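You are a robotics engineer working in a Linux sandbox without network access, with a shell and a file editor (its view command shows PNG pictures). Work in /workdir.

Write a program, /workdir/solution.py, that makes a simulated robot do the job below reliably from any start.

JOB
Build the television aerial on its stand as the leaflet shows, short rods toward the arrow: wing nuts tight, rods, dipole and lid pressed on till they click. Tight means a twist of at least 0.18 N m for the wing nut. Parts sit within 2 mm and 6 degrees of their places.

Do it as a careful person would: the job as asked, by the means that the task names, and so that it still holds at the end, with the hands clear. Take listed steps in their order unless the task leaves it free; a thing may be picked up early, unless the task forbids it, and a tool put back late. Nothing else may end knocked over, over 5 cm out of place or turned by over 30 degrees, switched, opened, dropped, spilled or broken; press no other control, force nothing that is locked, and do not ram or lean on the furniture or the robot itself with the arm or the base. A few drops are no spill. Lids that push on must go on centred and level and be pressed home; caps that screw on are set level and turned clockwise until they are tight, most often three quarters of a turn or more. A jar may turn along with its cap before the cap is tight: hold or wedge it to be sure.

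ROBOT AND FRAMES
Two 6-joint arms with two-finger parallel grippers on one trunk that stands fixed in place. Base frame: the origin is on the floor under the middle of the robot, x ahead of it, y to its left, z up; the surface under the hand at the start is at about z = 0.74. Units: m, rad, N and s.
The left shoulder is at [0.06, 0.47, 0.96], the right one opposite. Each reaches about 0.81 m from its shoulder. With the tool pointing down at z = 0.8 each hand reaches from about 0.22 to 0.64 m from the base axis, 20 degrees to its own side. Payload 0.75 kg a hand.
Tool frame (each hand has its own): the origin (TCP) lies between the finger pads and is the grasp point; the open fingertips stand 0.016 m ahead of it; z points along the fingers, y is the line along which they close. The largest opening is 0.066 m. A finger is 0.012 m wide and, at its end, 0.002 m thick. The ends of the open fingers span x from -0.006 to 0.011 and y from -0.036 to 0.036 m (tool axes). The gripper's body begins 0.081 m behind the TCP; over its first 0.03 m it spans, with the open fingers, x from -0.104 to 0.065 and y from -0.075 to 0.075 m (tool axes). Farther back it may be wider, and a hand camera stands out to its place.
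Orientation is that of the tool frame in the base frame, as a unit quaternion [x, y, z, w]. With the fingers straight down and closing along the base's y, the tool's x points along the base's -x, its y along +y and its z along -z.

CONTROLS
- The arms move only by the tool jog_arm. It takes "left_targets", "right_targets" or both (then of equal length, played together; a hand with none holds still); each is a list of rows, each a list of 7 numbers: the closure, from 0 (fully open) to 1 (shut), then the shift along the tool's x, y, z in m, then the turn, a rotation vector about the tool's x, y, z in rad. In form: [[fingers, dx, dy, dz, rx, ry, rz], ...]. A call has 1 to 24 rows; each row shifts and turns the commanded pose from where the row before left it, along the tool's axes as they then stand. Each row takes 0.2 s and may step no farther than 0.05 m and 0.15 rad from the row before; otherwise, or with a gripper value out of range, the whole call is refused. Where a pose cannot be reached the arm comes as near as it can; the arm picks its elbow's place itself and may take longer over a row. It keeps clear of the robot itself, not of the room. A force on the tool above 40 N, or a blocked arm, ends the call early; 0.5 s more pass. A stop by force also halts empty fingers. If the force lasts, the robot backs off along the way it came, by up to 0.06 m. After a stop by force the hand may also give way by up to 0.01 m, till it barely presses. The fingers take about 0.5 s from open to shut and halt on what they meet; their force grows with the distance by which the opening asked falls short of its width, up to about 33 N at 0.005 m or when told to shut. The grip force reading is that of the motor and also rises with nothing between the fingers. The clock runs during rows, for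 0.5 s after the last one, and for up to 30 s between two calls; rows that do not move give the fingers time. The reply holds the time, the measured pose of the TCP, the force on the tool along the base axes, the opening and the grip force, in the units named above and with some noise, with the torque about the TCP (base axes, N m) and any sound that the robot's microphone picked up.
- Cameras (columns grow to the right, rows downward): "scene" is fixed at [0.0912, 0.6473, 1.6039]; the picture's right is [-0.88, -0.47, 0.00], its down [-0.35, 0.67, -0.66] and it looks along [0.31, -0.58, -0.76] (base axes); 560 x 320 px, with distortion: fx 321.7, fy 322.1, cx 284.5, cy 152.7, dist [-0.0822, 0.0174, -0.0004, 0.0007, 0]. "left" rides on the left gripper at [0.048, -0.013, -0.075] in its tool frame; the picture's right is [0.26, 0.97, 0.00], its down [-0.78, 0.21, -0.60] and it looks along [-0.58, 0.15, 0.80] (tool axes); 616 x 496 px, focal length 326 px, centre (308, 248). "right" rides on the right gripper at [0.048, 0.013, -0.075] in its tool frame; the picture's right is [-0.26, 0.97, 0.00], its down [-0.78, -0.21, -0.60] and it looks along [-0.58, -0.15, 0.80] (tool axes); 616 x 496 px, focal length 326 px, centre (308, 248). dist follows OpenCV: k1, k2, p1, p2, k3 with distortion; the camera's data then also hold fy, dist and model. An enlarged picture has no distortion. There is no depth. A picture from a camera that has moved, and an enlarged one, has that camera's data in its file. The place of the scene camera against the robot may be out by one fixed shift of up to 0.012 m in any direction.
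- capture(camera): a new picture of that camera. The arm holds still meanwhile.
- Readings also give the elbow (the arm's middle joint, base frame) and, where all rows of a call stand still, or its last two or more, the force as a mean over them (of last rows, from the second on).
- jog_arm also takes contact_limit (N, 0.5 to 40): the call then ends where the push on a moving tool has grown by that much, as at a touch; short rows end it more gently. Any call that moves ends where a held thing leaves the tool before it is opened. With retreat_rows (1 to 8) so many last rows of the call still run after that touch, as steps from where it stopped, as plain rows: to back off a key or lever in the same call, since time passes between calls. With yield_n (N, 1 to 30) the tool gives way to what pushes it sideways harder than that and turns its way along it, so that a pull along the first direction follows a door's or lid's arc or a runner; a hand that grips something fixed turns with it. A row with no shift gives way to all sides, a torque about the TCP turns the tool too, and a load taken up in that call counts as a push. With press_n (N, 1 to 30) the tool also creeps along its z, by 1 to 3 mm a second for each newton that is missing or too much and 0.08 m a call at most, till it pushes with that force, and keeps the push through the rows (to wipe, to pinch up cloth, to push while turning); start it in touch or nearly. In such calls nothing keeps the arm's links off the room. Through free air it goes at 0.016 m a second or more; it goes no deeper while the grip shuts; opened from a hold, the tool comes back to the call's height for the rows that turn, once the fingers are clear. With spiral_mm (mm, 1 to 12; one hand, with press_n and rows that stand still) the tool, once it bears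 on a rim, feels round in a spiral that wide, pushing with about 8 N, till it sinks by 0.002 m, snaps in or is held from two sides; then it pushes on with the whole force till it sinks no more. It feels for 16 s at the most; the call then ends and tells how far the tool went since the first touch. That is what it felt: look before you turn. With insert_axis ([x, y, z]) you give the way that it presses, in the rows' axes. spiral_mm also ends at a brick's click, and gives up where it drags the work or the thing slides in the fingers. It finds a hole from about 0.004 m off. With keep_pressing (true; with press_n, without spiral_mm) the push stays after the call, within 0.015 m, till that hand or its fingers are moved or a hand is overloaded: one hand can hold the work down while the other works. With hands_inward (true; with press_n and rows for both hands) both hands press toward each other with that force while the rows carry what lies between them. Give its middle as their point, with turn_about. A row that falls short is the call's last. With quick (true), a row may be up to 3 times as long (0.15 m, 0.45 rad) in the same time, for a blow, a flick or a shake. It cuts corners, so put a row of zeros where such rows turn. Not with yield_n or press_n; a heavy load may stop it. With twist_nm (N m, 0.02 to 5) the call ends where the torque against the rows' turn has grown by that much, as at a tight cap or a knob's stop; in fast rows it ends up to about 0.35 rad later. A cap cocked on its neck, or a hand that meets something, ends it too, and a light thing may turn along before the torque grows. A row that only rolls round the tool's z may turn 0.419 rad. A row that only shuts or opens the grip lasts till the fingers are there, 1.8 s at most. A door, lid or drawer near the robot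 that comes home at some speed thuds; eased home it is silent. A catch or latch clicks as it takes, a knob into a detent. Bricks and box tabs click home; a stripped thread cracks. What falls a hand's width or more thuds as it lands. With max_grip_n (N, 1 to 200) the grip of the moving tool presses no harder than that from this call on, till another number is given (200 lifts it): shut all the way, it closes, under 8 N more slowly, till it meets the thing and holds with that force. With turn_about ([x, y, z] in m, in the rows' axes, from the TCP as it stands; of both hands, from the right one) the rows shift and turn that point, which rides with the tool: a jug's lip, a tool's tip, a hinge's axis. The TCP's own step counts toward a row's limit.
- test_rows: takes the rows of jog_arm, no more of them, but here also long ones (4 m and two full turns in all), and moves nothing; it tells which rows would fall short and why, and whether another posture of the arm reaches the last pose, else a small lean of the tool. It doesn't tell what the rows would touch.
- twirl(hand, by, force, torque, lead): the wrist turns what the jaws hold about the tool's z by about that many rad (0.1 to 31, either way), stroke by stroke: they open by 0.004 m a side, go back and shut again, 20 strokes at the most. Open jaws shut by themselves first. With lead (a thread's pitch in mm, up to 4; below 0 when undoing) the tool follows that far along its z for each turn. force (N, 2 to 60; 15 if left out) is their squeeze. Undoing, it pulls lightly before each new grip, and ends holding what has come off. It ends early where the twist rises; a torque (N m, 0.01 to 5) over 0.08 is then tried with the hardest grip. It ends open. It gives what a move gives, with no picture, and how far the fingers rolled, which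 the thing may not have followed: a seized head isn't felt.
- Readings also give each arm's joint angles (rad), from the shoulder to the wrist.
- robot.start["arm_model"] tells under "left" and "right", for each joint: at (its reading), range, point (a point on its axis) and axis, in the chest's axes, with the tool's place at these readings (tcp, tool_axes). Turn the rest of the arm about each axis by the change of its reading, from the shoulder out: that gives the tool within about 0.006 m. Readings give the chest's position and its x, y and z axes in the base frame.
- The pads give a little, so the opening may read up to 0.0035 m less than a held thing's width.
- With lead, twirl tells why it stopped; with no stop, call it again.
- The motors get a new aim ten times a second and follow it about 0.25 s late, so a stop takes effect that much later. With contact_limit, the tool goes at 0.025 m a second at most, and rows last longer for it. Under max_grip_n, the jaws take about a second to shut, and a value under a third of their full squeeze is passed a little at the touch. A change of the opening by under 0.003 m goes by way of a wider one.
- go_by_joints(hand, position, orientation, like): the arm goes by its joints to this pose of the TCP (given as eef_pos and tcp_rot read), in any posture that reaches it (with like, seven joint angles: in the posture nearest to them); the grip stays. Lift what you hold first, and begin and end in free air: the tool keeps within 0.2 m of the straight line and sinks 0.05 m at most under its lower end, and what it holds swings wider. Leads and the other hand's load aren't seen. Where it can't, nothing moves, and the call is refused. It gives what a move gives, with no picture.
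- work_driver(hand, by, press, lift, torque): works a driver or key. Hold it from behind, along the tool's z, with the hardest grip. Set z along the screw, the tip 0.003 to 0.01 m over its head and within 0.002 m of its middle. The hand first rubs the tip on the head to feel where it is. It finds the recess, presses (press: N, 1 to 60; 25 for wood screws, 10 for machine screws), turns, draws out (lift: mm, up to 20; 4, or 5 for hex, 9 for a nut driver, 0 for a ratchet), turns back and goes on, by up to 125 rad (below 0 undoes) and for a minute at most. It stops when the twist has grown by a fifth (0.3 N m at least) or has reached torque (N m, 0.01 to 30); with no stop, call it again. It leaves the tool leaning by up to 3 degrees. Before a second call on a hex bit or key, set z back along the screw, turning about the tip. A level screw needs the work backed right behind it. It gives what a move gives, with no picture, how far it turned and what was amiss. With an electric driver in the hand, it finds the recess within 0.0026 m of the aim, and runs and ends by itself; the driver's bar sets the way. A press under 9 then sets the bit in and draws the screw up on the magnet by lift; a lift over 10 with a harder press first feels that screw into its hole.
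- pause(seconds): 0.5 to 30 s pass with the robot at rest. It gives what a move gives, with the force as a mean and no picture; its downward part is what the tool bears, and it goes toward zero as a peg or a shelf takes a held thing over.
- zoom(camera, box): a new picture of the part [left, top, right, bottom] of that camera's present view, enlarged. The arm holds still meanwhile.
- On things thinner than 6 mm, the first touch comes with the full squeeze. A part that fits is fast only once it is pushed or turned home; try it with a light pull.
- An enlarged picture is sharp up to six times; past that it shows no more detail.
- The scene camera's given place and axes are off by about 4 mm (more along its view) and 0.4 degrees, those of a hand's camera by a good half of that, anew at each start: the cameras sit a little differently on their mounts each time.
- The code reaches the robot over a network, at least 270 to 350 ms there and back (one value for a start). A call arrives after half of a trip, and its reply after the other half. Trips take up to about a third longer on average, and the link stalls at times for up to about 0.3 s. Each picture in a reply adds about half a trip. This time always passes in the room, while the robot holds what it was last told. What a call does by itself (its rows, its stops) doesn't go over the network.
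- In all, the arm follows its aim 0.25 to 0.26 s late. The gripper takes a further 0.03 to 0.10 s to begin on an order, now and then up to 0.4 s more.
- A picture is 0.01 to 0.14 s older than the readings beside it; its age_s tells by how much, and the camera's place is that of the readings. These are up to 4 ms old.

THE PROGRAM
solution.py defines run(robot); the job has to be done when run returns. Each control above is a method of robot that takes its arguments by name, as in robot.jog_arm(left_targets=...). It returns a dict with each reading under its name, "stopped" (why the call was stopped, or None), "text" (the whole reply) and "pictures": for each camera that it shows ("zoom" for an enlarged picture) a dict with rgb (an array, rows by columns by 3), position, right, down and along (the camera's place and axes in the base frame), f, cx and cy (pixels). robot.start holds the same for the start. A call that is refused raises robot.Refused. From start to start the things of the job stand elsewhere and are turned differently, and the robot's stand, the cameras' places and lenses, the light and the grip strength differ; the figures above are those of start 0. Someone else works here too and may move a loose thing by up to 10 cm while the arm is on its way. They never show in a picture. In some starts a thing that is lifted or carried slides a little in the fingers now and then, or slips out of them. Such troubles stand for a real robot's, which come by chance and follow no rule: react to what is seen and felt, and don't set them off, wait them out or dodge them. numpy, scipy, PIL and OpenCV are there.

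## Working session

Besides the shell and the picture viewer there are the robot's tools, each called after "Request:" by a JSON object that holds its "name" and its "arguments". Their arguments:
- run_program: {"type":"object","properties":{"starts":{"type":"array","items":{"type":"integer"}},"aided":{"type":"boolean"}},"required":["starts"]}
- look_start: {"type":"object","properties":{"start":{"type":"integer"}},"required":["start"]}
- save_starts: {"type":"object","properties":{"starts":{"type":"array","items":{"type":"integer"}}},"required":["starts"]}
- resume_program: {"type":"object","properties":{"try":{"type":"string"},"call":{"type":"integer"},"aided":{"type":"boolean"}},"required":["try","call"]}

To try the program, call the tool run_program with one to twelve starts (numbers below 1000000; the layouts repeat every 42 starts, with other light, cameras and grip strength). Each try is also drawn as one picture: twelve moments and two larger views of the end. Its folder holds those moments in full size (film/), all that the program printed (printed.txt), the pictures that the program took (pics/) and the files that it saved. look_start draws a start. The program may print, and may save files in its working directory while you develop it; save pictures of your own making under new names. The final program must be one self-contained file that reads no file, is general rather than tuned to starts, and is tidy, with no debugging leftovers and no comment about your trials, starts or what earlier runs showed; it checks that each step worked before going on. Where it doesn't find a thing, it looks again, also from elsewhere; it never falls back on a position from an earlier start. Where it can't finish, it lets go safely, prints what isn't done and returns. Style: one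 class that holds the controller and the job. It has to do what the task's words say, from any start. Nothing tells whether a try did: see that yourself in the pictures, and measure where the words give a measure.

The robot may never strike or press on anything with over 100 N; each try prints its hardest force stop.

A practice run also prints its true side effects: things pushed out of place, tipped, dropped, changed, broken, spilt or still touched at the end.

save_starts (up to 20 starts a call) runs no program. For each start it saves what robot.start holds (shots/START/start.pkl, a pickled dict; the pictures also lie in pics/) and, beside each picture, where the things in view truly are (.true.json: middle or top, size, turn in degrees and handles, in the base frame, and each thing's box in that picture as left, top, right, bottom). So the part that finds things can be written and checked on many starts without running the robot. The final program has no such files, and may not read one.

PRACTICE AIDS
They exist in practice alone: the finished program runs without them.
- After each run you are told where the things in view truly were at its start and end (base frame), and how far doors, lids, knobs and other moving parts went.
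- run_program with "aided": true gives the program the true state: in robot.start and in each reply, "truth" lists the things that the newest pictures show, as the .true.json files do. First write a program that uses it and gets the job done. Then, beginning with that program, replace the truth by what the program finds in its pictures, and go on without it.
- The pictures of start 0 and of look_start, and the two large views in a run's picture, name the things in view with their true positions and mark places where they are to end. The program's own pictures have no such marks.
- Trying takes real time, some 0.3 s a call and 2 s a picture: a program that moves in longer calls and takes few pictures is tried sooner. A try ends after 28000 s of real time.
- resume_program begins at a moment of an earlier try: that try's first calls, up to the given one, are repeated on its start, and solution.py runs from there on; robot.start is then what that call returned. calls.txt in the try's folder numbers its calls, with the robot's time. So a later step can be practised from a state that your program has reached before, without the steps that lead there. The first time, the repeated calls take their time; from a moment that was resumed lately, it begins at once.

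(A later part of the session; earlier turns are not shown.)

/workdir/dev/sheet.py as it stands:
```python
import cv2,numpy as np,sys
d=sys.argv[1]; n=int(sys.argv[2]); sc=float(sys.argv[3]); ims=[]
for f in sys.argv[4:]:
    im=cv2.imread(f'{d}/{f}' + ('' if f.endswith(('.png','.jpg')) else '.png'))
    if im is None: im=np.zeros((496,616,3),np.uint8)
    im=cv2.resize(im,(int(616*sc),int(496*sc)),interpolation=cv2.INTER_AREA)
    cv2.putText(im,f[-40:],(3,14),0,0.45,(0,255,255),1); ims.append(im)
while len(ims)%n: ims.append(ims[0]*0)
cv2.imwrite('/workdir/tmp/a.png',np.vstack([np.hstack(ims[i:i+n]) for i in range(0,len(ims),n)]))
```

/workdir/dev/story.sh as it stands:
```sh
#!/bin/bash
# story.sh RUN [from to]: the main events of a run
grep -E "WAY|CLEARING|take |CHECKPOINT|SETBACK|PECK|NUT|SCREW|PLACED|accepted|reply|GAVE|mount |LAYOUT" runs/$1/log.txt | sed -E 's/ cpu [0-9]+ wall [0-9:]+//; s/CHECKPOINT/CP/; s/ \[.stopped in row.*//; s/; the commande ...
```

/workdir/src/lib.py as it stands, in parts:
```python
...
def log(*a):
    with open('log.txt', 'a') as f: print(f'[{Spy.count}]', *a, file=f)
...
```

```bash
cd /workdir; for s in 4 11 16; do echo == $s; grep -E "CHECKPOINT (done|survey)|SETBACK|GAVE" runs/035_start$s/log.txt | sed -E 's/CHECKPOINT//' | cut -c1-130; done; for s in 3 6 8; do ls runs/035_start$s 2>&1 | head -5; tail -2 runs/035_start$s/log.txt; done
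```

```text
== 4
[40] SETBACK RuntimeError('the hand was stopped on its way') 
[40]  survey t 141.5 cpu 59 wall 01:45:07
[117]  done boom t 297.7 cpu 92 wall 01:49:18
[188]  done clamp t 402.6 cpu 103 wall 01:51:23
[268]  done nut 2 t 569.9 cpu 118 wall 01:54:41
[388]  done nut 1 t 831.6 cpu 148 wall 02:00:10
[424]  done bracket t 888.0 cpu 159 wall 02:01:39
[523]  done nut 3 t 1098.4 cpu 181 wall 02:06:34
[746] SETBACK RuntimeError('the dipole does not go on') 
[977] SETBACK RuntimeError('the dipole does not go on') 
== 11
[34]  survey t 116.5 cpu 51 wall 01:44:57
[102]  done boom t 302.8 cpu 123 wall 01:50:15
[132]  done clamp t 374.8 cpu 155 wall 01:51:50
[221]  done nut 2 t 567.1 cpu 185 wall 01:55:47
[321]  done nut 1 t 797.3 cpu 223 wall 02:00:43
[372]  done bracket t 924.9 cpu 269 wall 02:03:58
[474] SETBACK RuntimeError('the nut 3 has not stayed on its seat') 
[565] SETBACK RuntimeError('no nut is to be found') 
[658] SETBACK RuntimeError('no nut is to be found') 
== 16
[29]  survey t 76.3 cpu 50 wall 01:44:27
[148]  done boom t 363.0 cpu 128 wall 01:51:39
[181]  done clamp t 418.7 cpu 138 wall 01:52:48
[275]  done nut 2 t 630.9 cpu 155 wall 01:56:55
[383]  done nut 1 t 870.9 cpu 174 wall 02:01:53
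[422]  done bracket t 935.8 cpu 184 wall 02:03:31
[535]  done nut 3 t 1178.5 cpu 201 wall 02:08:35
[787] SETBACK RuntimeError('the dipole does not go on') 
[942] SETBACK RuntimeError('the dipole has not stayed on its seat') 
[948] SETBACK RuntimeError('the hand was stopped on its way') 
fit
log.txt
pics
printed.txt
solution.py
[740]   spot [701. 312.] view 21 1.38 ['nut -1.49 t14', 'nut -1.11 t172']
[740]   spot [756. 151.] view 1 1.32 ['nut -0.54 t6', 'nut -0.67 t163']
fit
log.txt
pics
printed.txt
solution.py
[764] WAY nut 3 left 0.2 direct (0, 0)
[764] travel right 23 spare 0 [30. 30.]
fit
log.txt
pics
printed.txt
solution.py
[531]   spot [307. 488.] view 16 1.61 ['nut -0.15 t5', 'nut -0.88 t165']
[531]   spot [311. 487.] view 17 1.6 ['nut -0.31 t11', 'nut -0.00 t82']
```

```bash
cd /workdir; free -m; dmesg 2>/dev/null | tail -5; for s in 3 6 8; do echo == $s; grep -E "CHECKPOINT (done|survey)|SETBACK|GAVE" runs/035_start$s/log.txt | sed -E 's/CHECKPOINT//' | cut -c1-130; ls -la --time-style=full-iso runs/035_start$s/log.txt; done; du -sh runs; df -h /workdir | tail -1
```

```text
               total        used        free      shared  buff/cache   available
Mem:            3987         377        3000          13         847        3609
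Swap:              0           0           0
== 3
[37]  survey t 124.0 cpu 62 wall 01:45:03
[95]  done boom t 251.3 cpu 90 wall 01:48:25
[180]  done clamp t 356.5 cpu 102 wall 01:50:49
[267]  done nut 1 t 551.9 cpu 119 wall 01:54:25
[362]  done nut 2 t 772.2 cpu 148 wall 01:59:06
[396]  done bracket t 824.2 cpu 157 wall 02:00:25
[451] SETBACK RuntimeError('the nut 3 has not stayed on its seat') 
[562] SETBACK RuntimeError('no nut is to be found') 
[660] SETBACK RuntimeError('no nut is to be found') 
-rw-r--r-- 1 agent agent 87731 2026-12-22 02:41:30.201722893 +0000 runs/035_start3/log.txt
== 6
[33]  survey t 114.3 cpu 53 wall 01:44:32
[90]  done boom t 253.1 cpu 100 wall 01:48:47
[101] SETBACK RuntimeError('the fingers have missed the clamp') 
[158]  done clamp t 386.4 cpu 122 wall 01:51:14
[252]  done nut 2 t 580.8 cpu 136 wall 01:55:00
[336]  done nut 1 t 752.8 cpu 148 wall 01:58:31
[370]  done bracket t 804.3 cpu 157 wall 01:59:46
[428] SETBACK RuntimeError('the nut 3 has not stayed on its seat') 
[626] SETBACK RuntimeError('the nut 3 is not to be seen from close by') 
-rw-r--r-- 1 agent agent 91095 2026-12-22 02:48:00.413736342 +0000 runs/035_start6/log.txt
== 8
[30]  survey t 79.9 cpu 53 wall 01:44:33
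[67]  done boom t 178.7 cpu 76 wall 01:47:02
[119]  done clamp t 284.9 cpu 101 wall 01:49:47
[222] SETBACK RuntimeError('the nut 3 has not stayed on its seat') 
[309] SETBACK RuntimeError('the nut 1 has not stayed on its seat') 
[422] SETBACK RuntimeError('the nut 2 has not stayed on its seat') 
[433] SETBACK RuntimeError('there is no way to take the nut 1') 
[433] GAVE UP nut
[445] SETBACK RuntimeError('there is no way to take the nut 1') 
-rw-r--r-- 1 agent agent 77843 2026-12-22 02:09:26.813656605 +0000 runs/035_start8/log.txt
3.0G	runs
/dev/vda        252G  4.6G   77G   6% /
```

```bash
cd /workdir; bash dev/story.sh 035_start2 481 720; grep -A1 "PECK dipole" runs/035_start2/log.txt | grep TRUTH | head -3
```

```text
[481] CP done nut 1 t 1011.3
[481] WAY dipole left 1.1 direct (0, 0)
[484] take dipole left change [ 0.3  0.2  0.1 -0.  -0.4 -0.2] opening 0.066 lean 16
[491] mount dipole left cost 0.2 ['boom']
[497] CP hover dipole t 1057.6
[508]    reply jog_arm None ['heard: snap']
[513] PECK dipole [0. 0.] [-2.5  0.3  3.8  0.4  0.1 -0.1] False None
[515]    reply jog_arm None ['heard: pop']
[535] PECK dipole [0. 0.] [ 0.6 -1.   8.2  0.   0.   0.1] False -4.8
[554] PECK dipole [ 0.  -1.2] [ 0.2 -1.6  7.8 -0.5  0.3  0. ] False -4.3
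[575] PECK dipole [0.  1.2] [ 0.4 -0.4  7.3 -0.4 -0.1 -0. ] False -2.8
[590]    reply jog_arm None ['heard: snap']
[598] PECK dipole [-1.2  0. ] [-2.9 -1.   2.2 -0.7 -1.  -0.1] False 3.6
[600]    reply jog_arm None ['heard: pop']
[617] PECK dipole [1.2 0. ] [-1.  -1.7  7.9 -1.4  0.4 -0.3] False -1.9
[619]    reply jog_arm None ['heard: pop']
[632]    reply jog_arm None ['heard: snap']
[641] PECK dipole [-1.2 -1.2] [-2.4 -0.9  1.3 -1.  -0.3 -0.3] False 5.5
[643]    reply jog_arm None ['heard: pop']
[662] PECK dipole [1.2 1.2] [ 2.6 -0.1  8.   1.   0.6  0. ] False 0.5
[685] PECK dipole [ 1.2 -1.2] [ 1.7 -1.5  7.8 -1.4  1.8 -0.3] False 0.5
[707] PECK dipole [-1.2  1.2] [-0.4 -0.2  7.8 -0.6 -0.3 -0.2] False 0.8
[712] SETBACK RuntimeError('the dipole does not go on') 
[514]    TRUTH {'name': 'folded dipole', 'centre': [0.46, 0.252, 0.852], 'yaw': 90.0, 'tilt': 0, 'foot_top_z': [0.838, 0.866]}
[536]    TRUTH {'name': 'folded dipole', 'centre': [0.46, 0.256, 0.858], 'yaw': 90.0, 'tilt': 1, 'foot_top_z': [0.842, 0.873]}
[555]    TRUTH {'name': 'folded dipole', 'centre': [0.46, 0.256, 0.858], 'yaw': 89.0, 'tilt': 1, 'foot_top_z': [0.843, 0.873]}
```

```bash
cd /workdir; bash dev/story.sh 035_start13 418 813; grep -h -o "heard: [a-z ,]*" runs/035*/log.txt | sort | uniq -c
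```

```text
[418] CP done nut 1 t 921.3
[418] WAY dipole left 0.7 direct (0, 0)
[422] take dipole left change [-0.3  0.9  0.4  0.3  0.2 -0.3] opening 0.066 lean 8
[429] mount dipole left cost 0.1 ['boom']
[429] SETBACK RuntimeError('no free way for the hand') 
[429] mount dipole left cost 0.1 ['boom']
[429] SETBACK RuntimeError('no free way for the hand') 
[429] mount dipole left cost 0.1 ['boom']
[429] SETBACK RuntimeError('no free way for the hand') 
[429] mount dipole left cost 0.1 ['boom']
[429] SETBACK RuntimeError('no free way for the hand') 
[429] GAVE UP dipole
[440] WAY reflector 1 left 2.5 direct (0, 0)
[442] take reflector 1 left change [-0.2  0.1 -0.  -0.6  0.2  1.5] opening 0.024 lean 15
[448] mount reflector 1 left cost 0.2 ['bracket', 'boom', 'nut 1']
[453] CP hover reflector 1 t 1029.9
[462]    reply jog_arm None ['heard: snap']
[470] PECK reflector 1 [0. 0.] [ 0.1  0.1 -0.2 -1.8 -2.4  0. ] False None
[474] CP set reflector 1 t 1055.0
[476] PLACED reflector 1 True [-0.3 -0.2  0.8 -0.9 -1.9 -0.1] False
[477] CP done reflector 1 t 1056.5
[477] WAY reflector 3 left 2.0 direct (0, 0)
[479] take reflector 3 left change [-0.1 -0.5  0.2 -0.2  0.2  0.1] opening 0.024 lean 0
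[485] mount reflector 3 left cost 0.0 ['bracket', 'reflector 1', 'boom', 'nut 1']
[489] CP hover reflector 3 t 1080.7
[498]    reply jog_arm None ['heard: snap']
[506] PECK reflector 3 [0. 0.] [ 0.5  0.2 -0.2 -0.3 -0.7  0.1] False None
[508]    reply jog_arm None ['heard: pop']
[510] CP set reflector 3 t 1106.4
[512] PLACED reflector 3 True [ 0.1  0.5  1.2 -0.4 -1.2  0.9] False
[513] CP done reflector 3 t 1108.0
[513] WAY reflector 2 left 1.8 direct (0, 0)
[515] take reflector 2 left change [-0.5  0.1  0.8 -0.2 -0.1 -0.1] opening 0.028 lean 0
[522] mount reflector 2 left cost 0.0 ['bracket', 'reflector 3', 'reflector 1']
[527] CP hover reflector 2 t 1145.4
[536]    reply jog_arm None ['heard: snap']
[542] PECK reflector 2 [0. 0.] [ 0.4  0.3  0.1 -1.2  0.7 -0.2] False None
[544]    reply jog_arm None ['heard: pop']
[546] CP set reflector 2 t 1173.1
[548] PLACED reflector 2 True [0.1 0.  2.  0.2 0.3 0.7] False
[549] CP done reflector 2 t 1175.4
[549] WAY red 1 right 3.0 staged (0, 0)
[552] take red 1 right change [-0.5  0.3 -0.1 -0.1 -0.  -0. ] opening 0.028 lean 0
[567] WAY red 1 left 0.0 direct (0, 0)
[572] take red 1 left change [-2.1 -0.5  0.3 -0.2  0.   0.1] opening 0.028 lean 0
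[579] mount red 1 left cost 0.0 ['boom', 'stand', 'clamp', 'nut 2']
[584] CP hover red 1 t 1305.6
[592]    reply jog_arm None ['heard: snap']
[600] PECK red 1 [0. 0.] [ 0.7 -0.6 -1.9 -1.1  0.9  0.1] False None
[602]    reply jog_arm None ['heard: pop']
[604] CP set red 1 t 1347.8
[606] PLACED red 1 True [-0.2 -0.1  1.   1.1 -0.   0.7] False
[607] CP done red 1 t 1350.2
[607] WAY red 2 right 4.5 direct (0, 0)
[607] SETBACK ValueError('max() iterable argument is empty') Traceback (most recent call last):
[607] WAY red 2 right 4.5 direct (0, 0)
[607] SETBACK ValueError('max() iterable argument is empty') Traceback (most recent call last):
[607] WAY red 2 right 4.5 direct (0, 0)
[607] SETBACK ValueError('max() iterable argument is empty') Traceback (most recent call last):
[607] WAY red 2 right 4.5 direct (0, 0)
[607] SETBACK ValueError('max() iterable argument is empty') Traceback (most recent call last):
[607] GAVE UP red
[609] WAY yellow 1 right 2.7 direct (0, 0)
[612] take yellow 1 right change [ 0.2 -0.5 -0.2 -0.5  0.2 -1.3] opening 0.028 lean 24
[618] mount yellow 1 right cost 1.9 ['boom']
[623] CP hover yellow 1 t 1444.7
[632]    reply jog_arm None ['heard: snap']
[642] PECK yellow 1 [0. 0.] [-0.2  0.2  0.4  0.  -0.7  0.3] False None
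[646] CP set yellow 1 t 1494.7
[648] PLACED yellow 1 True [ 0.1 -0.1  1.8  0.4  0.9  0. ] False
[649] CP done yellow 1 t 1497.4
[649] WAY yellow 2 right 0.5 direct (0, 0)
[652] take yellow 2 right change [ 1.2 -0.1  0.6  1.9 -0.3  0.3] opening 0.028 lean 8
[660] mount yellow 2 right cost 0.3 ['boom', 'yellow 1']
[665] CP hover yellow 2 t 1553.7
[671]    reply jog_arm None ['heard: snap']
[680] PECK yellow 2 [0. 0.] [-0.1 -0.1  1.2 -0.5 -0.6 -0.1] False None
[682]    reply jog_arm None ['heard: pop']
[692]    reply jog_arm None ['heard: snap']
[701] PECK yellow 2 [0. 0.] [-0.4  0.3  1.2 -0.1 -0.4 -0. ] False 0.0
[703]    reply jog_arm None ['heard: pop']
[714]    reply jog_arm None ['heard: snap']
[725] PECK yellow 2 [ 0.  -1.2] [ 0.8 -3.4  0.2 -3.5  0.  -0. ] False 0.4
[729] CP set yellow 2 t 1681.9
[731] PLACED yellow 2 True [ 0.1 -0.3 -0.2 -0.5 -0.2  0. ] False
[732] CP done yellow 2 t 1684.1
[732] WAY green 1 right 0.8 direct (0, 0)
[735] take green 1 right change [ 10.3  -5.    0.5  -6.7 -25.5  -0.9] opening 0.028 lean 7
[735] WAY green 1 right 0.0 direct (0, 0)
[737] take green 1 right change [ 0.1  1.4  0.2 -0.7 -0.1  0.7] opening 0.028 lean 0
[743] mount green 1 right cost 0.0 ['boom', 'yellow 2']
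[748] CP hover green 1 t 1775.3
[759]    reply jog_arm None ['heard: snap']
[766] PECK green 1 [0. 0.] [0.7 0.4 0.2 1.4 0.  0.1] False None
[769]    reply jog_arm None ['heard: pop']
[770] CP set green 1 t 1819.9
[772] PLACED green 1 True [ 0.1 -0.2  0.3 -1.7  1.2  0.5] False
[773] CP done green 1 t 1822.2
[773] WAY green 2 right 3.7 direct (0, 0)
[775] take green 2 right change [-1.9 -1.6 -5.8  1.3  6.5  6.7] opening 0.024 lean 22
[781] mount green 2 right cost 0.4 ['boom', 'green 1']
[786] CP hover green 2 t 1864.3
[795]    reply jog_arm None ['heard: snap']
[804] PECK green 2 [0. 0.] [-0.5  0.  -1.2 -0.7 -1.2  0.2] False None
[808] CP set green 2 t 1910.7
[810] PLACED green 2 True [-0.  -0.6 -1.2 -1.  -0.3  0.6] False
[811] CP done green 2 t 1913.0
     46 heard: pop
     49 heard: snap
```

```bash
cd /workdir; awk '{n=substr($1,2)+0; if(n>=497 && n<=540) print}' runs/035_start2/log.txt | grep -v "fit\|wide" | cut -c1-210
```

```text
[497]    doubt [0.4 0.3 0.5 0.4 0.4 0.2] lean 15 room 0.0030767628251762527 in hand [-1.9 -0.1  2.   0.  -0.7  0.1]
[497] CHECKPOINT hover dipole t 1057.6 cpu 237 wall 02:07:10
[497]    settle [-1.   0.3 -2. ] [ 0.3  0.4 -0. ]
[498]    settle [ 1.3  1.1 -0.7] [-0.4  0.2  0.2]
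[499]    settle [ 1.2 -0.2  0.1] [-0.4 -0.1 -0.3]
[500]    settle [-1.  -0.7  0.1] [ 0.  -0.2  0.2]
[502] lower [-0.1 -0.2 17.5  0.3  0.1 -0.3] F [0.3, 0.2, 1.4] M [0.13, 0.07, 0.02] w 0.053 32.9 lag [  2.  -6. -15.   2.  11.   8.] tool [458.  248.3 880.3]
[503] lower [ 0.9 -0.2 13.3  0.3 -0.2  0.3] F [0.3, -1.2, 2.3] M [0.07, 0.12, 0.03] w 0.053 32.7 lag [  1.  -8. -14.  -1.  11.  10.] tool [458.  249.1 876.2]
[504] lower [-0.  -0.1 10.2  0.5 -0.2 -0. ] F [0.5, -0.3, 5.8] M [0.14, 0.11, 0.07] w 0.053 32.8 lag [  2.  -8. -13.  -5.  10.  16.] tool [458.  248.3 873.1]
[505] lower [ 0.  -0.3 10.1  0.4 -0.1 -0.1] F [-4.3, 2.5, 8.8] M [-0.03, 0.01, 0.02] w 0.053 33.6 lag [  2. -15. -12.  -4.  12.   9.] tool [458.2 248.4 873. ]
[506] push F [-1.3, -0.2, 12.5] M [0.15, 0.25, 0.05] w 0.053 33.1 lag [  2. -17. -16.  -8.  13.  10.] tool [458.4 248.3 872.9]
[507] push F [-5.4, 2.1, 12.6] M [-0.05, -0.01, 0.01] w 0.053 32.3 lag [  2. -21. -18.  -9.  12.  10.] tool [458.4 248.3 872.8]
[508]    reply jog_arm None ['heard: snap']
[508] push F [2.2, -2.5, 6.2] M [0.03, 0.0, 0.05] w 0.053 33.7 lag [  4. -15. -22.  -4.   7.   9.] tool [457.5 246.2 868.2]
[509] push F [1.4, -2.0, 9.1] M [-0.13, -0.09, 0.04] w 0.053 33.1 lag [  5. -16. -25.  -5.   4.  12.] tool [457.8 245.5 867.1]
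[510] push F [4.8, -4.2, 14.9] M [0.09, 0.06, 0.14] w 0.053 33.2 lag [  5. -19. -28.  -8.   5.  12.] tool [457.9 245.7 867. ]
[511] push F [4.2, -4.4, 16.6] M [-0.04, 0.07, 0.14] w 0.053 32.7 lag [  6. -23. -31. -11.   6.  14.] tool [457.9 245.7 866.9]
[512] push F [6.9, -6.4, 21.7] M [0.2, 0.1, 0.16] w 0.053 32.3 lag [  6. -27. -33. -13.   5.  14.] tool [457.8 245.8 866.8]
[513] push F [1.8, -3.4, 17.4] M [-0.02, -0.32, -0.02] w 0.053 33.2 lag [  6. -32. -32. -15.   2.  14.] tool [457.7 245.9 866.7]
[513] PECK dipole [0. 0.] [-2.5  0.3  3.8  0.4  0.1 -0.1] False None
[514]    TRUTH {'name': 'folded dipole', 'centre': [0.46, 0.252, 0.852], 'yaw': 90.0, 'tilt': 0, 'foot_top_z': [0.838, 0.866]}
[515]    reply jog_arm None ['heard: pop']
[518]    settle [-0.8 -1.6 -0.7] [0.2 0.2 0.6]
[519]    settle [ 0.4  1.4 -0.8] [-0.   0.5  0.1]
[520]    settle [-0.2  0.7 -1.1] [ 0.2  0.3 -0.3]
[521]    settle [ 0.3 -0.6 -1.6] [0. 0. 0.]
[523] lower [ 0.  -0.5 20.1 -0.4  0.3  0.2] F [0.5, -0.8, 1.0] M [0.08, 0.12, 0.07] w 0.053 33.4 lag [  2. -10.  -9.  -1.   7.  16.] tool [457.9 249.  882.9]
[524] lower [ 0.1 -0.2 14.5  0.1  0.1 -0.1] F [0.3, -0.3, 2.6] M [0.1, 0.08, 0.05] w 0.053 32.9 lag [ 2. -8. -9. -2.  6. 14.] tool [457.7 249.  877.3]
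[525] lower [ 0.4  0.5 11.2  0.3 -0.1 -0.1] F [-3.1, 1.8, 1.1] M [-0.04, -0.04, 0.0] w 0.053 32.3 lag [ 2. -8. -8. -3.  8.  7.] tool [457.3 249.2 874. ]
[526] lower [ 1.   0.   9.4  0.4 -0.2 -0.1] F [-5.2, 4.6, 5.8] M [0.07, 0.02, 0.03] w 0.053 33.2 lag [  2. -10.  -9.  -3.  12.   4.] tool [457.8 249.7 872.1]
[527] lower [ 0.8 -0.5  9.3  0.2 -0.2  0.4] F [-6.9, 6.0, 8.7] M [0.07, 0.04, 0.01] w 0.053 33.3 lag [  2. -14. -11.  -9.  18.  11.] tool [458.2 249.5 872.1]
[528] push F [-2.8, 2.0, 13.7] M [0.27, 0.25, 0.07] w 0.053 33.1 lag [  1. -18. -14. -10.  17.  12.] tool [458.6 249.4 872.2]
[529] push F [-4.3, 2.1, 14.6] M [0.13, 0.06, -0.08] w 0.053 32.4 lag [  2. -21. -17. -12.  18.  12.] tool [458.6 249.2 872.2]
[530] push F [0.4, -0.8, 21.0] M [0.27, 0.25, 0.07] w 0.053 32.7 lag [  2. -25. -18. -14.  16.  12.] tool [458.7 249.1 872. ]
[531] push F [-1.5, 0.1, 18.9] M [0.14, 0.03, 0.02] w 0.053 32.6 lag [  2. -29. -21. -16.  17.  12.] tool [458.7 249.1 872.1]
[532] push F [-1.4, 0.3, 18.6] M [0.03, -0.13, -0.02] w 0.053 32.6 lag [  2. -33. -23. -17.  15.  10.] tool [458.6 249.1 872. ]
[533] push F [2.2, -1.1, 21.3] M [0.2, 0.14, 0.04] w 0.053 32.6 lag [  2. -37. -26. -19.  16.  10.] tool [458.6 249.1 872. ]
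[534] push F [0.6, -0.2, 23.2] M [0.06, -0.01, 0.04] w 0.053 32.4 lag [  2. -40. -26. -21.  13.  11.] tool [458.5 249.4 870.9]
[535] push F [-2.8, 1.7, 20.8] M [0.06, -0.14, -0.06] w 0.053 32.6 lag [  1. -43. -29. -22.  14.   7.] tool [458.6 249.5 871. ]
[535] PECK dipole [0. 0.] [ 0.6 -1.   8.2  0.   0.   0.1] False -4.8
[536]    TRUTH {'name': 'folded dipole', 'centre': [0.46, 0.256, 0.858], 'yaw': 90.0, 'tilt': 1, 'foot_top_z': [0.842, 0.873]}
[540]    settle [ 2.7 -2.1  7.5] [-0.8  0.6 -0.2]
```

```bash
cd /workdir; bash dev/story.sh 035_start11 372 476 | grep -v "torque"; echo; bash dev/story.sh 035_start3 396 452| grep -v "torque"; echo; bash dev/story.sh 035_start6 370 430| grep -v "torque"; echo;  bash dev/story.sh 035_start8 119 450| grep -v "torque"
```

```text
[372] CP done bracket t 924.9
[372] WAY nut 3 left 0.0 direct (0, 0)
[375] take nut 3 left change [-1.7 -2.2 -0.6 -0.4  0.  -0.6] opening 0.029 lean 0
[383] mount nut 3 left cost 0.0 ['boom', 'bracket']
[388] CP hover nut 3 t 963.0
[396] PECK nut 3 [-0.09 -5.  ] [ 0.8 -5.8  1.8  0.7  0.3 -0.2] False None
[407] PECK nut 3 [0. 0.] [-1.1 -0.5 -0.2  0.2  1.   0.1] False 2.8
[411] CP set nut 3 t 989.8
[411] SCREW nut 3 left cost 0.3 room 2.2 lean 5
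[413] NUT nut 3 6.4 False
[456] NUT nut 3 -2.1 False
[473] NUT nut 3 None True
[474] SETBACK RuntimeError('the nut 3 has not stayed on its seat') 

[396] CP done bracket t 824.2
[396] WAY nut 3 left 4.4 staged (0, 0)
[399] take nut 3 left change [ 0.3  0.4  0.1 -0.4  1.  -0.1] opening 0.046 lean 15
[414] WAY nut 3 left 0.0 direct (0, 0)
[417] take nut 3 left change [-0.5  0.8 -0.1  0.  -0.1  0.8] opening 0.029 lean 0
[424] mount nut 3 left cost 0.0 ['boom', 'bracket']
[429] CP hover nut 3 t 902.3
[432] PECK nut 3 [-0.07  5.  ] [ 0.7  5.6  1.6  1.1  0.2 -0.1] False None
[444] PECK nut 3 [0. 0.] [ 0.1  0.7 -0.9  0.4 -0.6 -0.2] False 3.2
[448] CP set nut 3 t 924.4
[448] SCREW nut 3 left cost 0.4 room 2.1 lean 5
[450] NUT nut 3 None False
[451] SETBACK RuntimeError('the nut 3 has not stayed on its seat') 

[370] CP done bracket t 804.3
[370] WAY nut 3 left 8.9 staged (-12, 0)
[373] take nut 3 left change [-1.5  1.1  0.4  0.5 -0.5 -1.4] opening 0.029 lean 40
[388] WAY nut 3 left 0.0 direct (0, 0)
[390] take nut 3 left change [ 0.2 -1.3 -0.1  0.   0.1 -0.6] opening 0.029 lean 0
[398] mount nut 3 left cost 0.0 ['boom', 'bracket']
[403] CP hover nut 3 t 884.1
[408] PECK nut 3 [0.99 4.9 ] [ 1.9  4.4  1.4  0.5  0.7 -0. ] False None
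[421] PECK nut 3 [0. 0.] [ 0.1  0.5 -0.9  2.8  5.8 -0.2] False 3.1
[425] CP set nut 3 t 910.0
[425] SCREW nut 3 left cost 0.3 room 2.4 lean 5
[427] NUT nut 3 None False
[428] SETBACK RuntimeError('the nut 3 has not stayed on its seat') 

[119] CP done clamp t 284.9
[119] WAY nut 3 left 1.2 direct (0, 0)
[122] take nut 3 left change [ 1.3 -0.9 -0.2  0.  -0.   0.6] opening 0.029 lean 16
[128] mount nut 3 left cost 0.7 ['boom', 'stand', 'clamp']
[133] CP hover nut 3 t 329.3
[139] PECK nut 3 [-0.03 -5.  ] [-1.9 -5.   1.6  0.5  0.6  0.2] False None
[146] PECK nut 3 [0. 0.] [-1.9  0.5  1.   0.1 -0.2 -0.2] False 1.2
[158] PECK nut 3 [0. 0.] [ 0.4 -0.1 -0.5 -2.7  2.2  0. ] False 3.4
[162] CP set nut 3 t 363.7
[162] SCREW nut 3 left cost 1.7 room 4.1 lean 15
[164] NUT nut 3 4.6 False
[199] NUT nut 3 1.5 False
[221] NUT nut 3 None False
[222] SETBACK RuntimeError('the nut 3 has not stayed on its seat') 
[227] WAY nut 1 left 2.3 direct (0, 0)
[229] take nut 1 left change [ 0.1 -0.1  0.1 -1.4  0.7  3.8] opening 0.029 lean 16
[235] mount nut 1 left cost 0.5 ['boom', 'stand', 'clamp']
[240] CP hover nut 1 t 568.7
[245] PECK nut 1 [0.01 5.  ] [-1.   5.8  8.5  0.5 -0.2 -0. ] False None
[253] PECK nut 1 [0. 0.] [ 1.  -0.1  8.3 -0.4 -1.1 -0.1] False 0.1
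[264] PECK nut 1 [0. 0.] [ 0.9  0.3  8.2  0.5 -0.   0. ] False 0.4
[274] PECK nut 1 [ 0.  -1.2] [ 0.8 -0.4  8.6 -2.1 -0.4 -0.1] False -0.6
[284] PECK nut 1 [0.  1.2] [ 0.   3.2  7.2 -0.1 -0.  -0. ] False 1.7
[294] PECK nut 1 [-1.2  0. ] [-1.3 -0.2  9.7 -0.1 -0.   0.1] False -2.1
[302] PECK nut 1 [1.2 0. ] [ 1.4 -0.1  6.7 -0.6  7.2 -0. ] False 2.3
[306] CP set nut 1 t 645.2
[306] SCREW nut 1 left cost 1.5 room 4.1 lean 15
[308] NUT nut 1 None False
[309] SETBACK RuntimeError('the nut 1 has not stayed on its seat') 
[319] WAY nut 2 left 3.6 direct (-10, 0)
[321] take nut 2 left change [-0.1 -0.1  0.2  0.2 -0.2  0.3] opening 0.029 lean 16
[327] mount nut 2 left cost 0.4 ['boom', 'stand', 'clamp']
[331] CP hover nut 2 t 715.8
[336] PECK nut 2 [1.09 4.88] [ 1.   4.3 17.3  1.6 -0.5 -0. ] False None
[346] PECK nut 2 [0. 0.] [ 0.1 -0.4 16.   1.4  2.1  0. ] False 0.9
[356] PECK nut 2 [0. 0.] [ 0.3  0.3 16.6 -0.1  0.8  0.2] False -0.1
[366] PECK nut 2 [ 0.  -1.2] [ 0.4 -0.9 17.  -0.9 -0.2  0.1] False -0.9
[376] PECK nut 2 [0.  1.2] [ 0.6  0.5 15.9  2.1 -0.1 -0.2] False 1.1
[385] PECK nut 2 [-1.2  0. ] [-1.8 -0.5 16.   1.1 -0.5 -0.3] False 0.8
[395] PECK nut 2 [1.2 0. ] [ 1.9  0.5 18.9  0.4 -0.1  0.1] False -2.3
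[405] PECK nut 2 [-1.2 -1.2] [ 1.3 -3.1 14.8  0.9 -1.4  0.4] False 1.9
[415] PECK nut 2 [1.2 1.2] [ 2.  -0.2  7.3  0.5 -0.3  0.3] False 9.0
[419] CP set nut 2 t 817.8
[419] SCREW nut 2 left cost 1.5 room 4.1 lean 15
[421] NUT nut 2 None False
[422] SETBACK RuntimeError('the nut 2 has not stayed on its seat') 
[431] accepted nut 1 0.64 [664.6  41.3 739.1] yaw 93.3 up [45.3 33.8] 3 low 727
[433] SETBACK RuntimeError('there is no way to take the nut 1') 
[433] GAVE UP nut
[443] accepted nut 1 0.72 [666.3  45.2 740.3] yaw 103.4 up [44.  36.7] 3 low 732
[445] SETBACK RuntimeError('there is no way to take the nut 1') 
```

```bash
cd /workdir; grep -A16 -m1 "SETBACK ValueError" runs/035_start13/log.txt | cut -c1-200;  awk '{n=substr($1,2)+0; if(n>=422 && n<=432) print}' runs/035_start13/log.txt | grep -v "fit\|wide" | cut -c1-210 | head -30
```

```text
[607] SETBACK ValueError('max() iterable argument is empty') Traceback (most recent call last):
  File "solution.py", line 2169, in attempt
    action(*arguments)
    ~~~~~~^^^^^^^^^^^^
  File "solution.py", line 2154, in advance
    self.fetch(step)
    ~~~~~~~~~~^^^^^^
  File "solution.py", line 2129, in fetch
    aside = other not in self.mounted + ['stand', name] and self.cleared.count(other) < 3 and self.clearing(other, name)
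                                                                                              ~~~~~~~~~~~~~^^^^^^^^^^^^^
  File "solution.py", line 1464, in clearing
    index = max(k for k, s in enumerate(self.steps) if s.kind == kind)
ValueError: max() iterable argument is empty

[607] WAY red 2 right 4.5 direct (0, 0)
[607] SETBACK ValueError('max() iterable argument is empty') Traceback (most recent call last):
  File "solution.py", line 2169, in attempt
[422] take dipole left change [-0.3  0.9  0.4  0.3  0.2 -0.3] opening 0.066 lean 8
[425]    settle [-1.2  1.  -3.1] [-0.4  0.3 -0.1]
[426]    settle [-0.9  1.1 -2.5] [-0.5 -0.2 -0.1]
[427]    grasp error [-1.  -1.3 -2.6  0.3 -0.2 -0.5]
[428] gripped F [-1.0, 2.1, 5.0] M [0.16, 0.06, 0.04] w 0.0528 33.3 lag [-15.  22. -44. -14.  29.   8.] tool [345.9 -24.2 781.6]
[429] mount dipole left cost 0.1 ['boom']
[429]    vantages [(0.76, [-0.0, 30.0, 0.0]), (0.76, [30.0, -30.0, 0.0]), (0.79, [0.0, -30.0, 0.0]), (0.84, [30.0, -30.0, 25.0])] plain 3.0
[429] travel left 31 spare -21 [12.  9.]
[429] SETBACK RuntimeError('no free way for the hand') 
[429] mount dipole left cost 0.1 ['boom']
[429]    vantages [(0.76, [-0.0, 30.0, 0.0]), (0.76, [30.0, -30.0, 0.0]), (0.79, [0.0, -30.0, 0.0]), (0.84, [30.0, -30.0, 25.0])] plain 3.0
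[429] travel left 31 spare -21 [12.  9.]
[429] SETBACK RuntimeError('no free way for the hand') 
[429] mount dipole left cost 0.1 ['boom']
[429]    vantages [(0.76, [-0.0, 30.0, 0.0]), (0.76, [30.0, -30.0, 0.0]), (0.79, [0.0, -30.0, 0.0]), (0.84, [30.0, -30.0, 25.0])] plain 3.0
[429] travel left 31 spare -21 [12.  9.]
[429] SETBACK RuntimeError('no free way for the hand') 
[429] mount dipole left cost 0.1 ['boom']
[429]    vantages [(0.76, [-0.0, 30.0, 0.0]), (0.76, [30.0, -30.0, 0.0]), (0.79, [0.0, -30.0, 0.0]), (0.84, [30.0, -30.0, 25.0])] plain 3.0
[429] travel left 31 spare -21 [12.  9.]
[429] SETBACK RuntimeError('no free way for the hand') 
[429] GAVE UP dipole
[429] travel left 69 spare 0 [12. 22.]
```

```bash
cd /workdir; cat src/sheet.py; python - <<'EOF'
import cv2, numpy as np, glob
ims=[]
for r,n in (('11',412),('11',455),('11',472),('3',449),('6',426),('8',163),('8',198),('8',220),('13',None)):
    if n is None:
        import re
        L=[l for l in open(f'/workdir/runs/035_start{r}/log.txt') if '] NUT nut 1' in l]; n=int(L[0][1:].split(']')[0])-1
    fs=sorted(glob.glob(f'/workdir/runs/035_start{r}/fit/*.jpg'),key=lambda f:abs(int(f[-8:-4])-n))
    k=int(fs[0][-8:-4]); raw=glob.glob(f'/workdir/runs/035_start{r}/pics/{k:03d}_*.png')
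    print(r,n,k,raw)
    im=cv2.imread(raw[0]) if raw else cv2.imread(fs[0])
    im=cv2.resize(im[200:440,130:480],None,fx=1.5,fy=1.5,interpolation=cv2.INTER_CUBIC); cv2.putText(im,f'{r}:{k}',(5,20),0,0.7,(0,255,255),2); ims.append(im)
cv2.imwrite('/workdir/tmp/a.png',np.vstack([np.hstack(ims[i:i+3]) for i in (0,3,6)]))
EOF
```

```text
import sys,glob,cv2,numpy as np,os
# sheet.py run cols scale names...
run=glob.glob(f'/workdir/runs/{sys.argv[1]}*')[0]; n=int(sys.argv[2]); sc=float(sys.argv[3]); fs=[]
for a in sys.argv[4:]:
    if a=='fit': fs+=sorted(glob.glob(run+'/fit/*.jpg'))
    elif '-' in a and a.replace('-','').isdigit():
        lo,hi=map(int,a.split('-')); fs+=[f for f in sorted(glob.glob(run+'/fit/*.jpg')) if lo<=int(os.path.basename(f)[:4])<=hi]
    elif a.isdigit(): fs.append(f'{run}/fit/{int(a):04d}.jpg')
    else: fs+=sorted(glob.glob(run+'/'+a))
ims=[]
for f in fs:
    im=cv2.imread(f)
    if im is None: print('missing',f); continue
    im=cv2.resize(im,(int(616*sc),int(496*sc)),interpolation=cv2.INTER_AREA if sc<1 else cv2.INTER_CUBIC); cv2.putText(im,os.path.basename(f)[:-4],(4,im.shape[0]-6),0,.5,(0,255,0),1); ims.append(im)
while len(ims)%n: ims.append(ims[0]*0)
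cv2.imwrite('/workdir/tmp/a.png',np.vstack([np.hstack(ims[i:i+n]) for i in range(0,len(ims),n)]))
11 412 413 []
11 455 456 []
11 472 473 []
3 449 450 []
6 426 427 []
8 163 164 []
8 198 199 []
8 220 221 []
13 350 351 []
```

View /workdir/tmp/a.png

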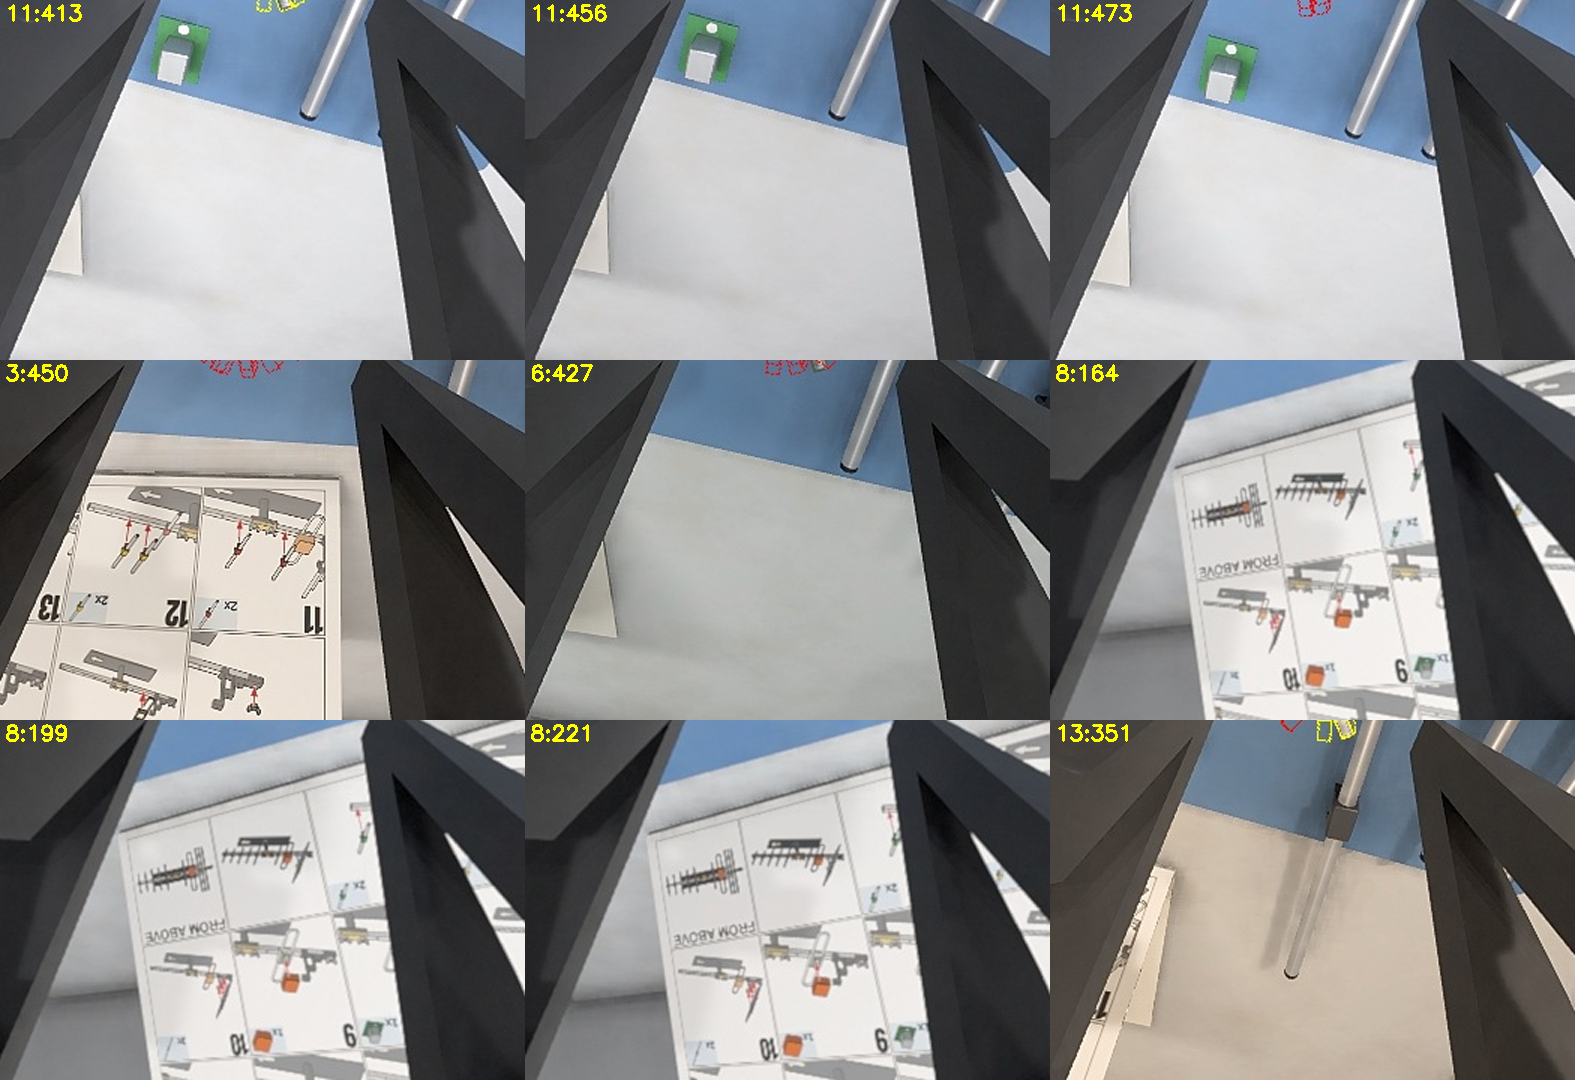

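```bash
cd /workdir; ls runs/035_start11/pics | wc -l;  ls runs/035_start11/pics | tail -4; rm tmp/a.png; python - <<'EOF'
import cv2, numpy as np, glob
ims=[]
for r,k in (('11',413),('11',456),('11',473),('3',450),('6',427),('8',164),('8',199),('8',221),('13',351)):
    im=cv2.imread(f'/workdir/runs/035_start{r}/fit/{k:04d}.jpg')
    im=cv2.resize(im[90:230,210:410],None,fx=2.5,fy=2.5,interpolation=cv2.INTER_CUBIC); cv2.putText(im,f'{r}:{k}',(5,20),0,0.7,(0,255,255),2); ims.append(im)
cv2.imwrite('/workdir/tmp/a.png',np.vstack([np.hstack(ims[i:i+3]) for i in (0,3,6)]))
EOF
grep -E "^\[(450)\]" runs/035_start3/log.txt | cut -c1-150;  grep -E "^\[(221)\]" runs/035_start8/log.txt | cut -c1-150
```

```text
362
744_left.json
744_left.png
746_left.json
746_left.png
[450]   fit boom ok score 0.67 odd 2.6 share 0.32 away [ 3.3  4.   0.2 -0.   0.   0.1]
[450]   fit boom ok score 0.67 odd 2.6 share 0.32 away [ 3.3  4.   0.2 -0.   0.   0.1]
[450]   fit bracket BAD score 0.23 odd 33.6 share 0.62 away [-0.6 -3.8 -2.7  0.2  0.1  0.5]
[450]   fit nut 3 BAD score 0.12 odd 6.2 share 0.82 away [-1.4 -0.4 -4.6 -0.2 -0.9  3.7]
[450]   fit nut 3 BAD score 0.10 odd 4.4 share 0.86 away [-1.4  0.  -3.9 -0.3 -0.2 -3.7]
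[450]   fit nut 3 BAD score 0.06 odd 0.6 share 1.00 away [-0.1  0.1  0.7 -0.1 -0.3  7.5]
[450]   fit nut 3 BAD score 0.08 odd 1.2 share 1.00 away [-1.5 -0.2 -0.2 -0.   0.2  3.1]
[450]   fit nut 3 BAD score 0.19 odd 6.5 share 0.86 away [-0.2  1.5 -3.4  0.3  1.5  8.8]
[450]   fit nut 3 BAD score 0.11 odd 3.3 share 1.00 away [ 1.   0.9  2.1 -0.2  0.3  5.4]
[450]   fit nut 3 BAD score 0.12 odd 7.6 share 1.00 away [ -2.    0.2  -0.4   0.   -0.3 -17.4]
[450]   fit nut 3 BAD score 0.06 odd 2.4 share 1.00 away [-0.7  0.7 -1.4 -0.  -0.8  7.2]
[450]   fit nut 3 BAD score 0.07 odd 1.1 share 1.00 away [ 0.1  0.1 -2.7 -0.   0.3  2.4]
[450]   fit nut 3 BAD score 0.06 odd 1.2 share 1.00 away [-0.8  0.3 -1.9 -0.2  0.5  3.4]
[450]   fit nut 3 BAD score 0.14 odd 1.5 share 1.00 away [-0.8  1.  -1.5  0.2  0.1  0.1]
[450]   fit nut 3 BAD score 0.11 odd 5.9 share 1.00 away [ 1.2  1.4  0.7 -1.1  0.4  4.6]
[450] NUT nut 3 None False
[221]   fit boom ok score 0.29 odd 7.4 share 0.51 away [-2.9 -8.1 -0.4 -0.   0.  -0.2]
[221]   fit boom ok score 0.29 odd 7.4 share 0.51 away [-2.9 -8.1 -0.4 -0.   0.  -0.2]
[221]   fit stand ok score 0.37 odd 29.4 share 0.60 away [-2.   1.1 -0.2 -0.2  0.8  0.1]
[221]   fit clamp ok score 0.53 odd 7.3 share 0.78 away [-0.1 -0.7  0.3  0.   0.1 -0. ]
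[221]   fit nut 3 BAD score 0.05 odd 2.8 share 0.89 away [ 0.4 -0.8 -2.8  0.5 -0.  -4.6]
[221]   fit nut 3 BAD score 0.09 odd 2.0 share 0.91 away [ -0.4  -0.2  -2.    0.3  -0.4 -10.5]
[221]   fit nut 3 BAD score 0.20 odd 0.8 share 0.90 away [-0.3  0.  -1.5  0.4 -0.2  2.2]
[221]   fit nut 3 BAD score 0.14 odd 1.7 share 1.00 away [-0.5  0.4 -0.6  0.7 -0.1  8. ]
[221]   fit nut 3 BAD score 0.11 odd 1.3 share 0.92 away [ 0.1 -0.1 -2.   0.2  0.2 -8.9]
[221]   fit nut 3 BAD score 0.08 odd 1.2 share 0.88 away [ 0.1 -0.2 -2.3  0.1 -0.4 -3.9]
[221]   fit nut 3 BAD score 0.06 odd 3.5 share 1.00 away [-1.  -0.2 -2.2 -0.1 -0.3 13.4]
[221]   fit nut 3 BAD score 0.06 odd 4.7 share 1.00 away [-1.1  1.2 -1.1 -0.1 -0.8 -4.9]
[221]   fit nut 3 BAD score 0.16 odd 6.4 share 1.00 away [-0.   1.9 -1.3 -0.6  0.5  9.5]
[221]   fit nut 3 BAD score 0.15 odd 4.5 share 1.00 away [-0.7  0.6 -3.4  0.9 -0.5  7.7]
[221]   fit nut 3 BAD score 0.11 odd 3.4 share 1.00 away [  0.1   0.3  -3.9   0.4   0.1 -10.9]
[221]   fit nut 3 BAD score 0.05 odd 4.6 share 0.89 away [-0.2  0.1 -5.2  0.  -0.5 -3. ]
[221] NUT nut 3 None False
```

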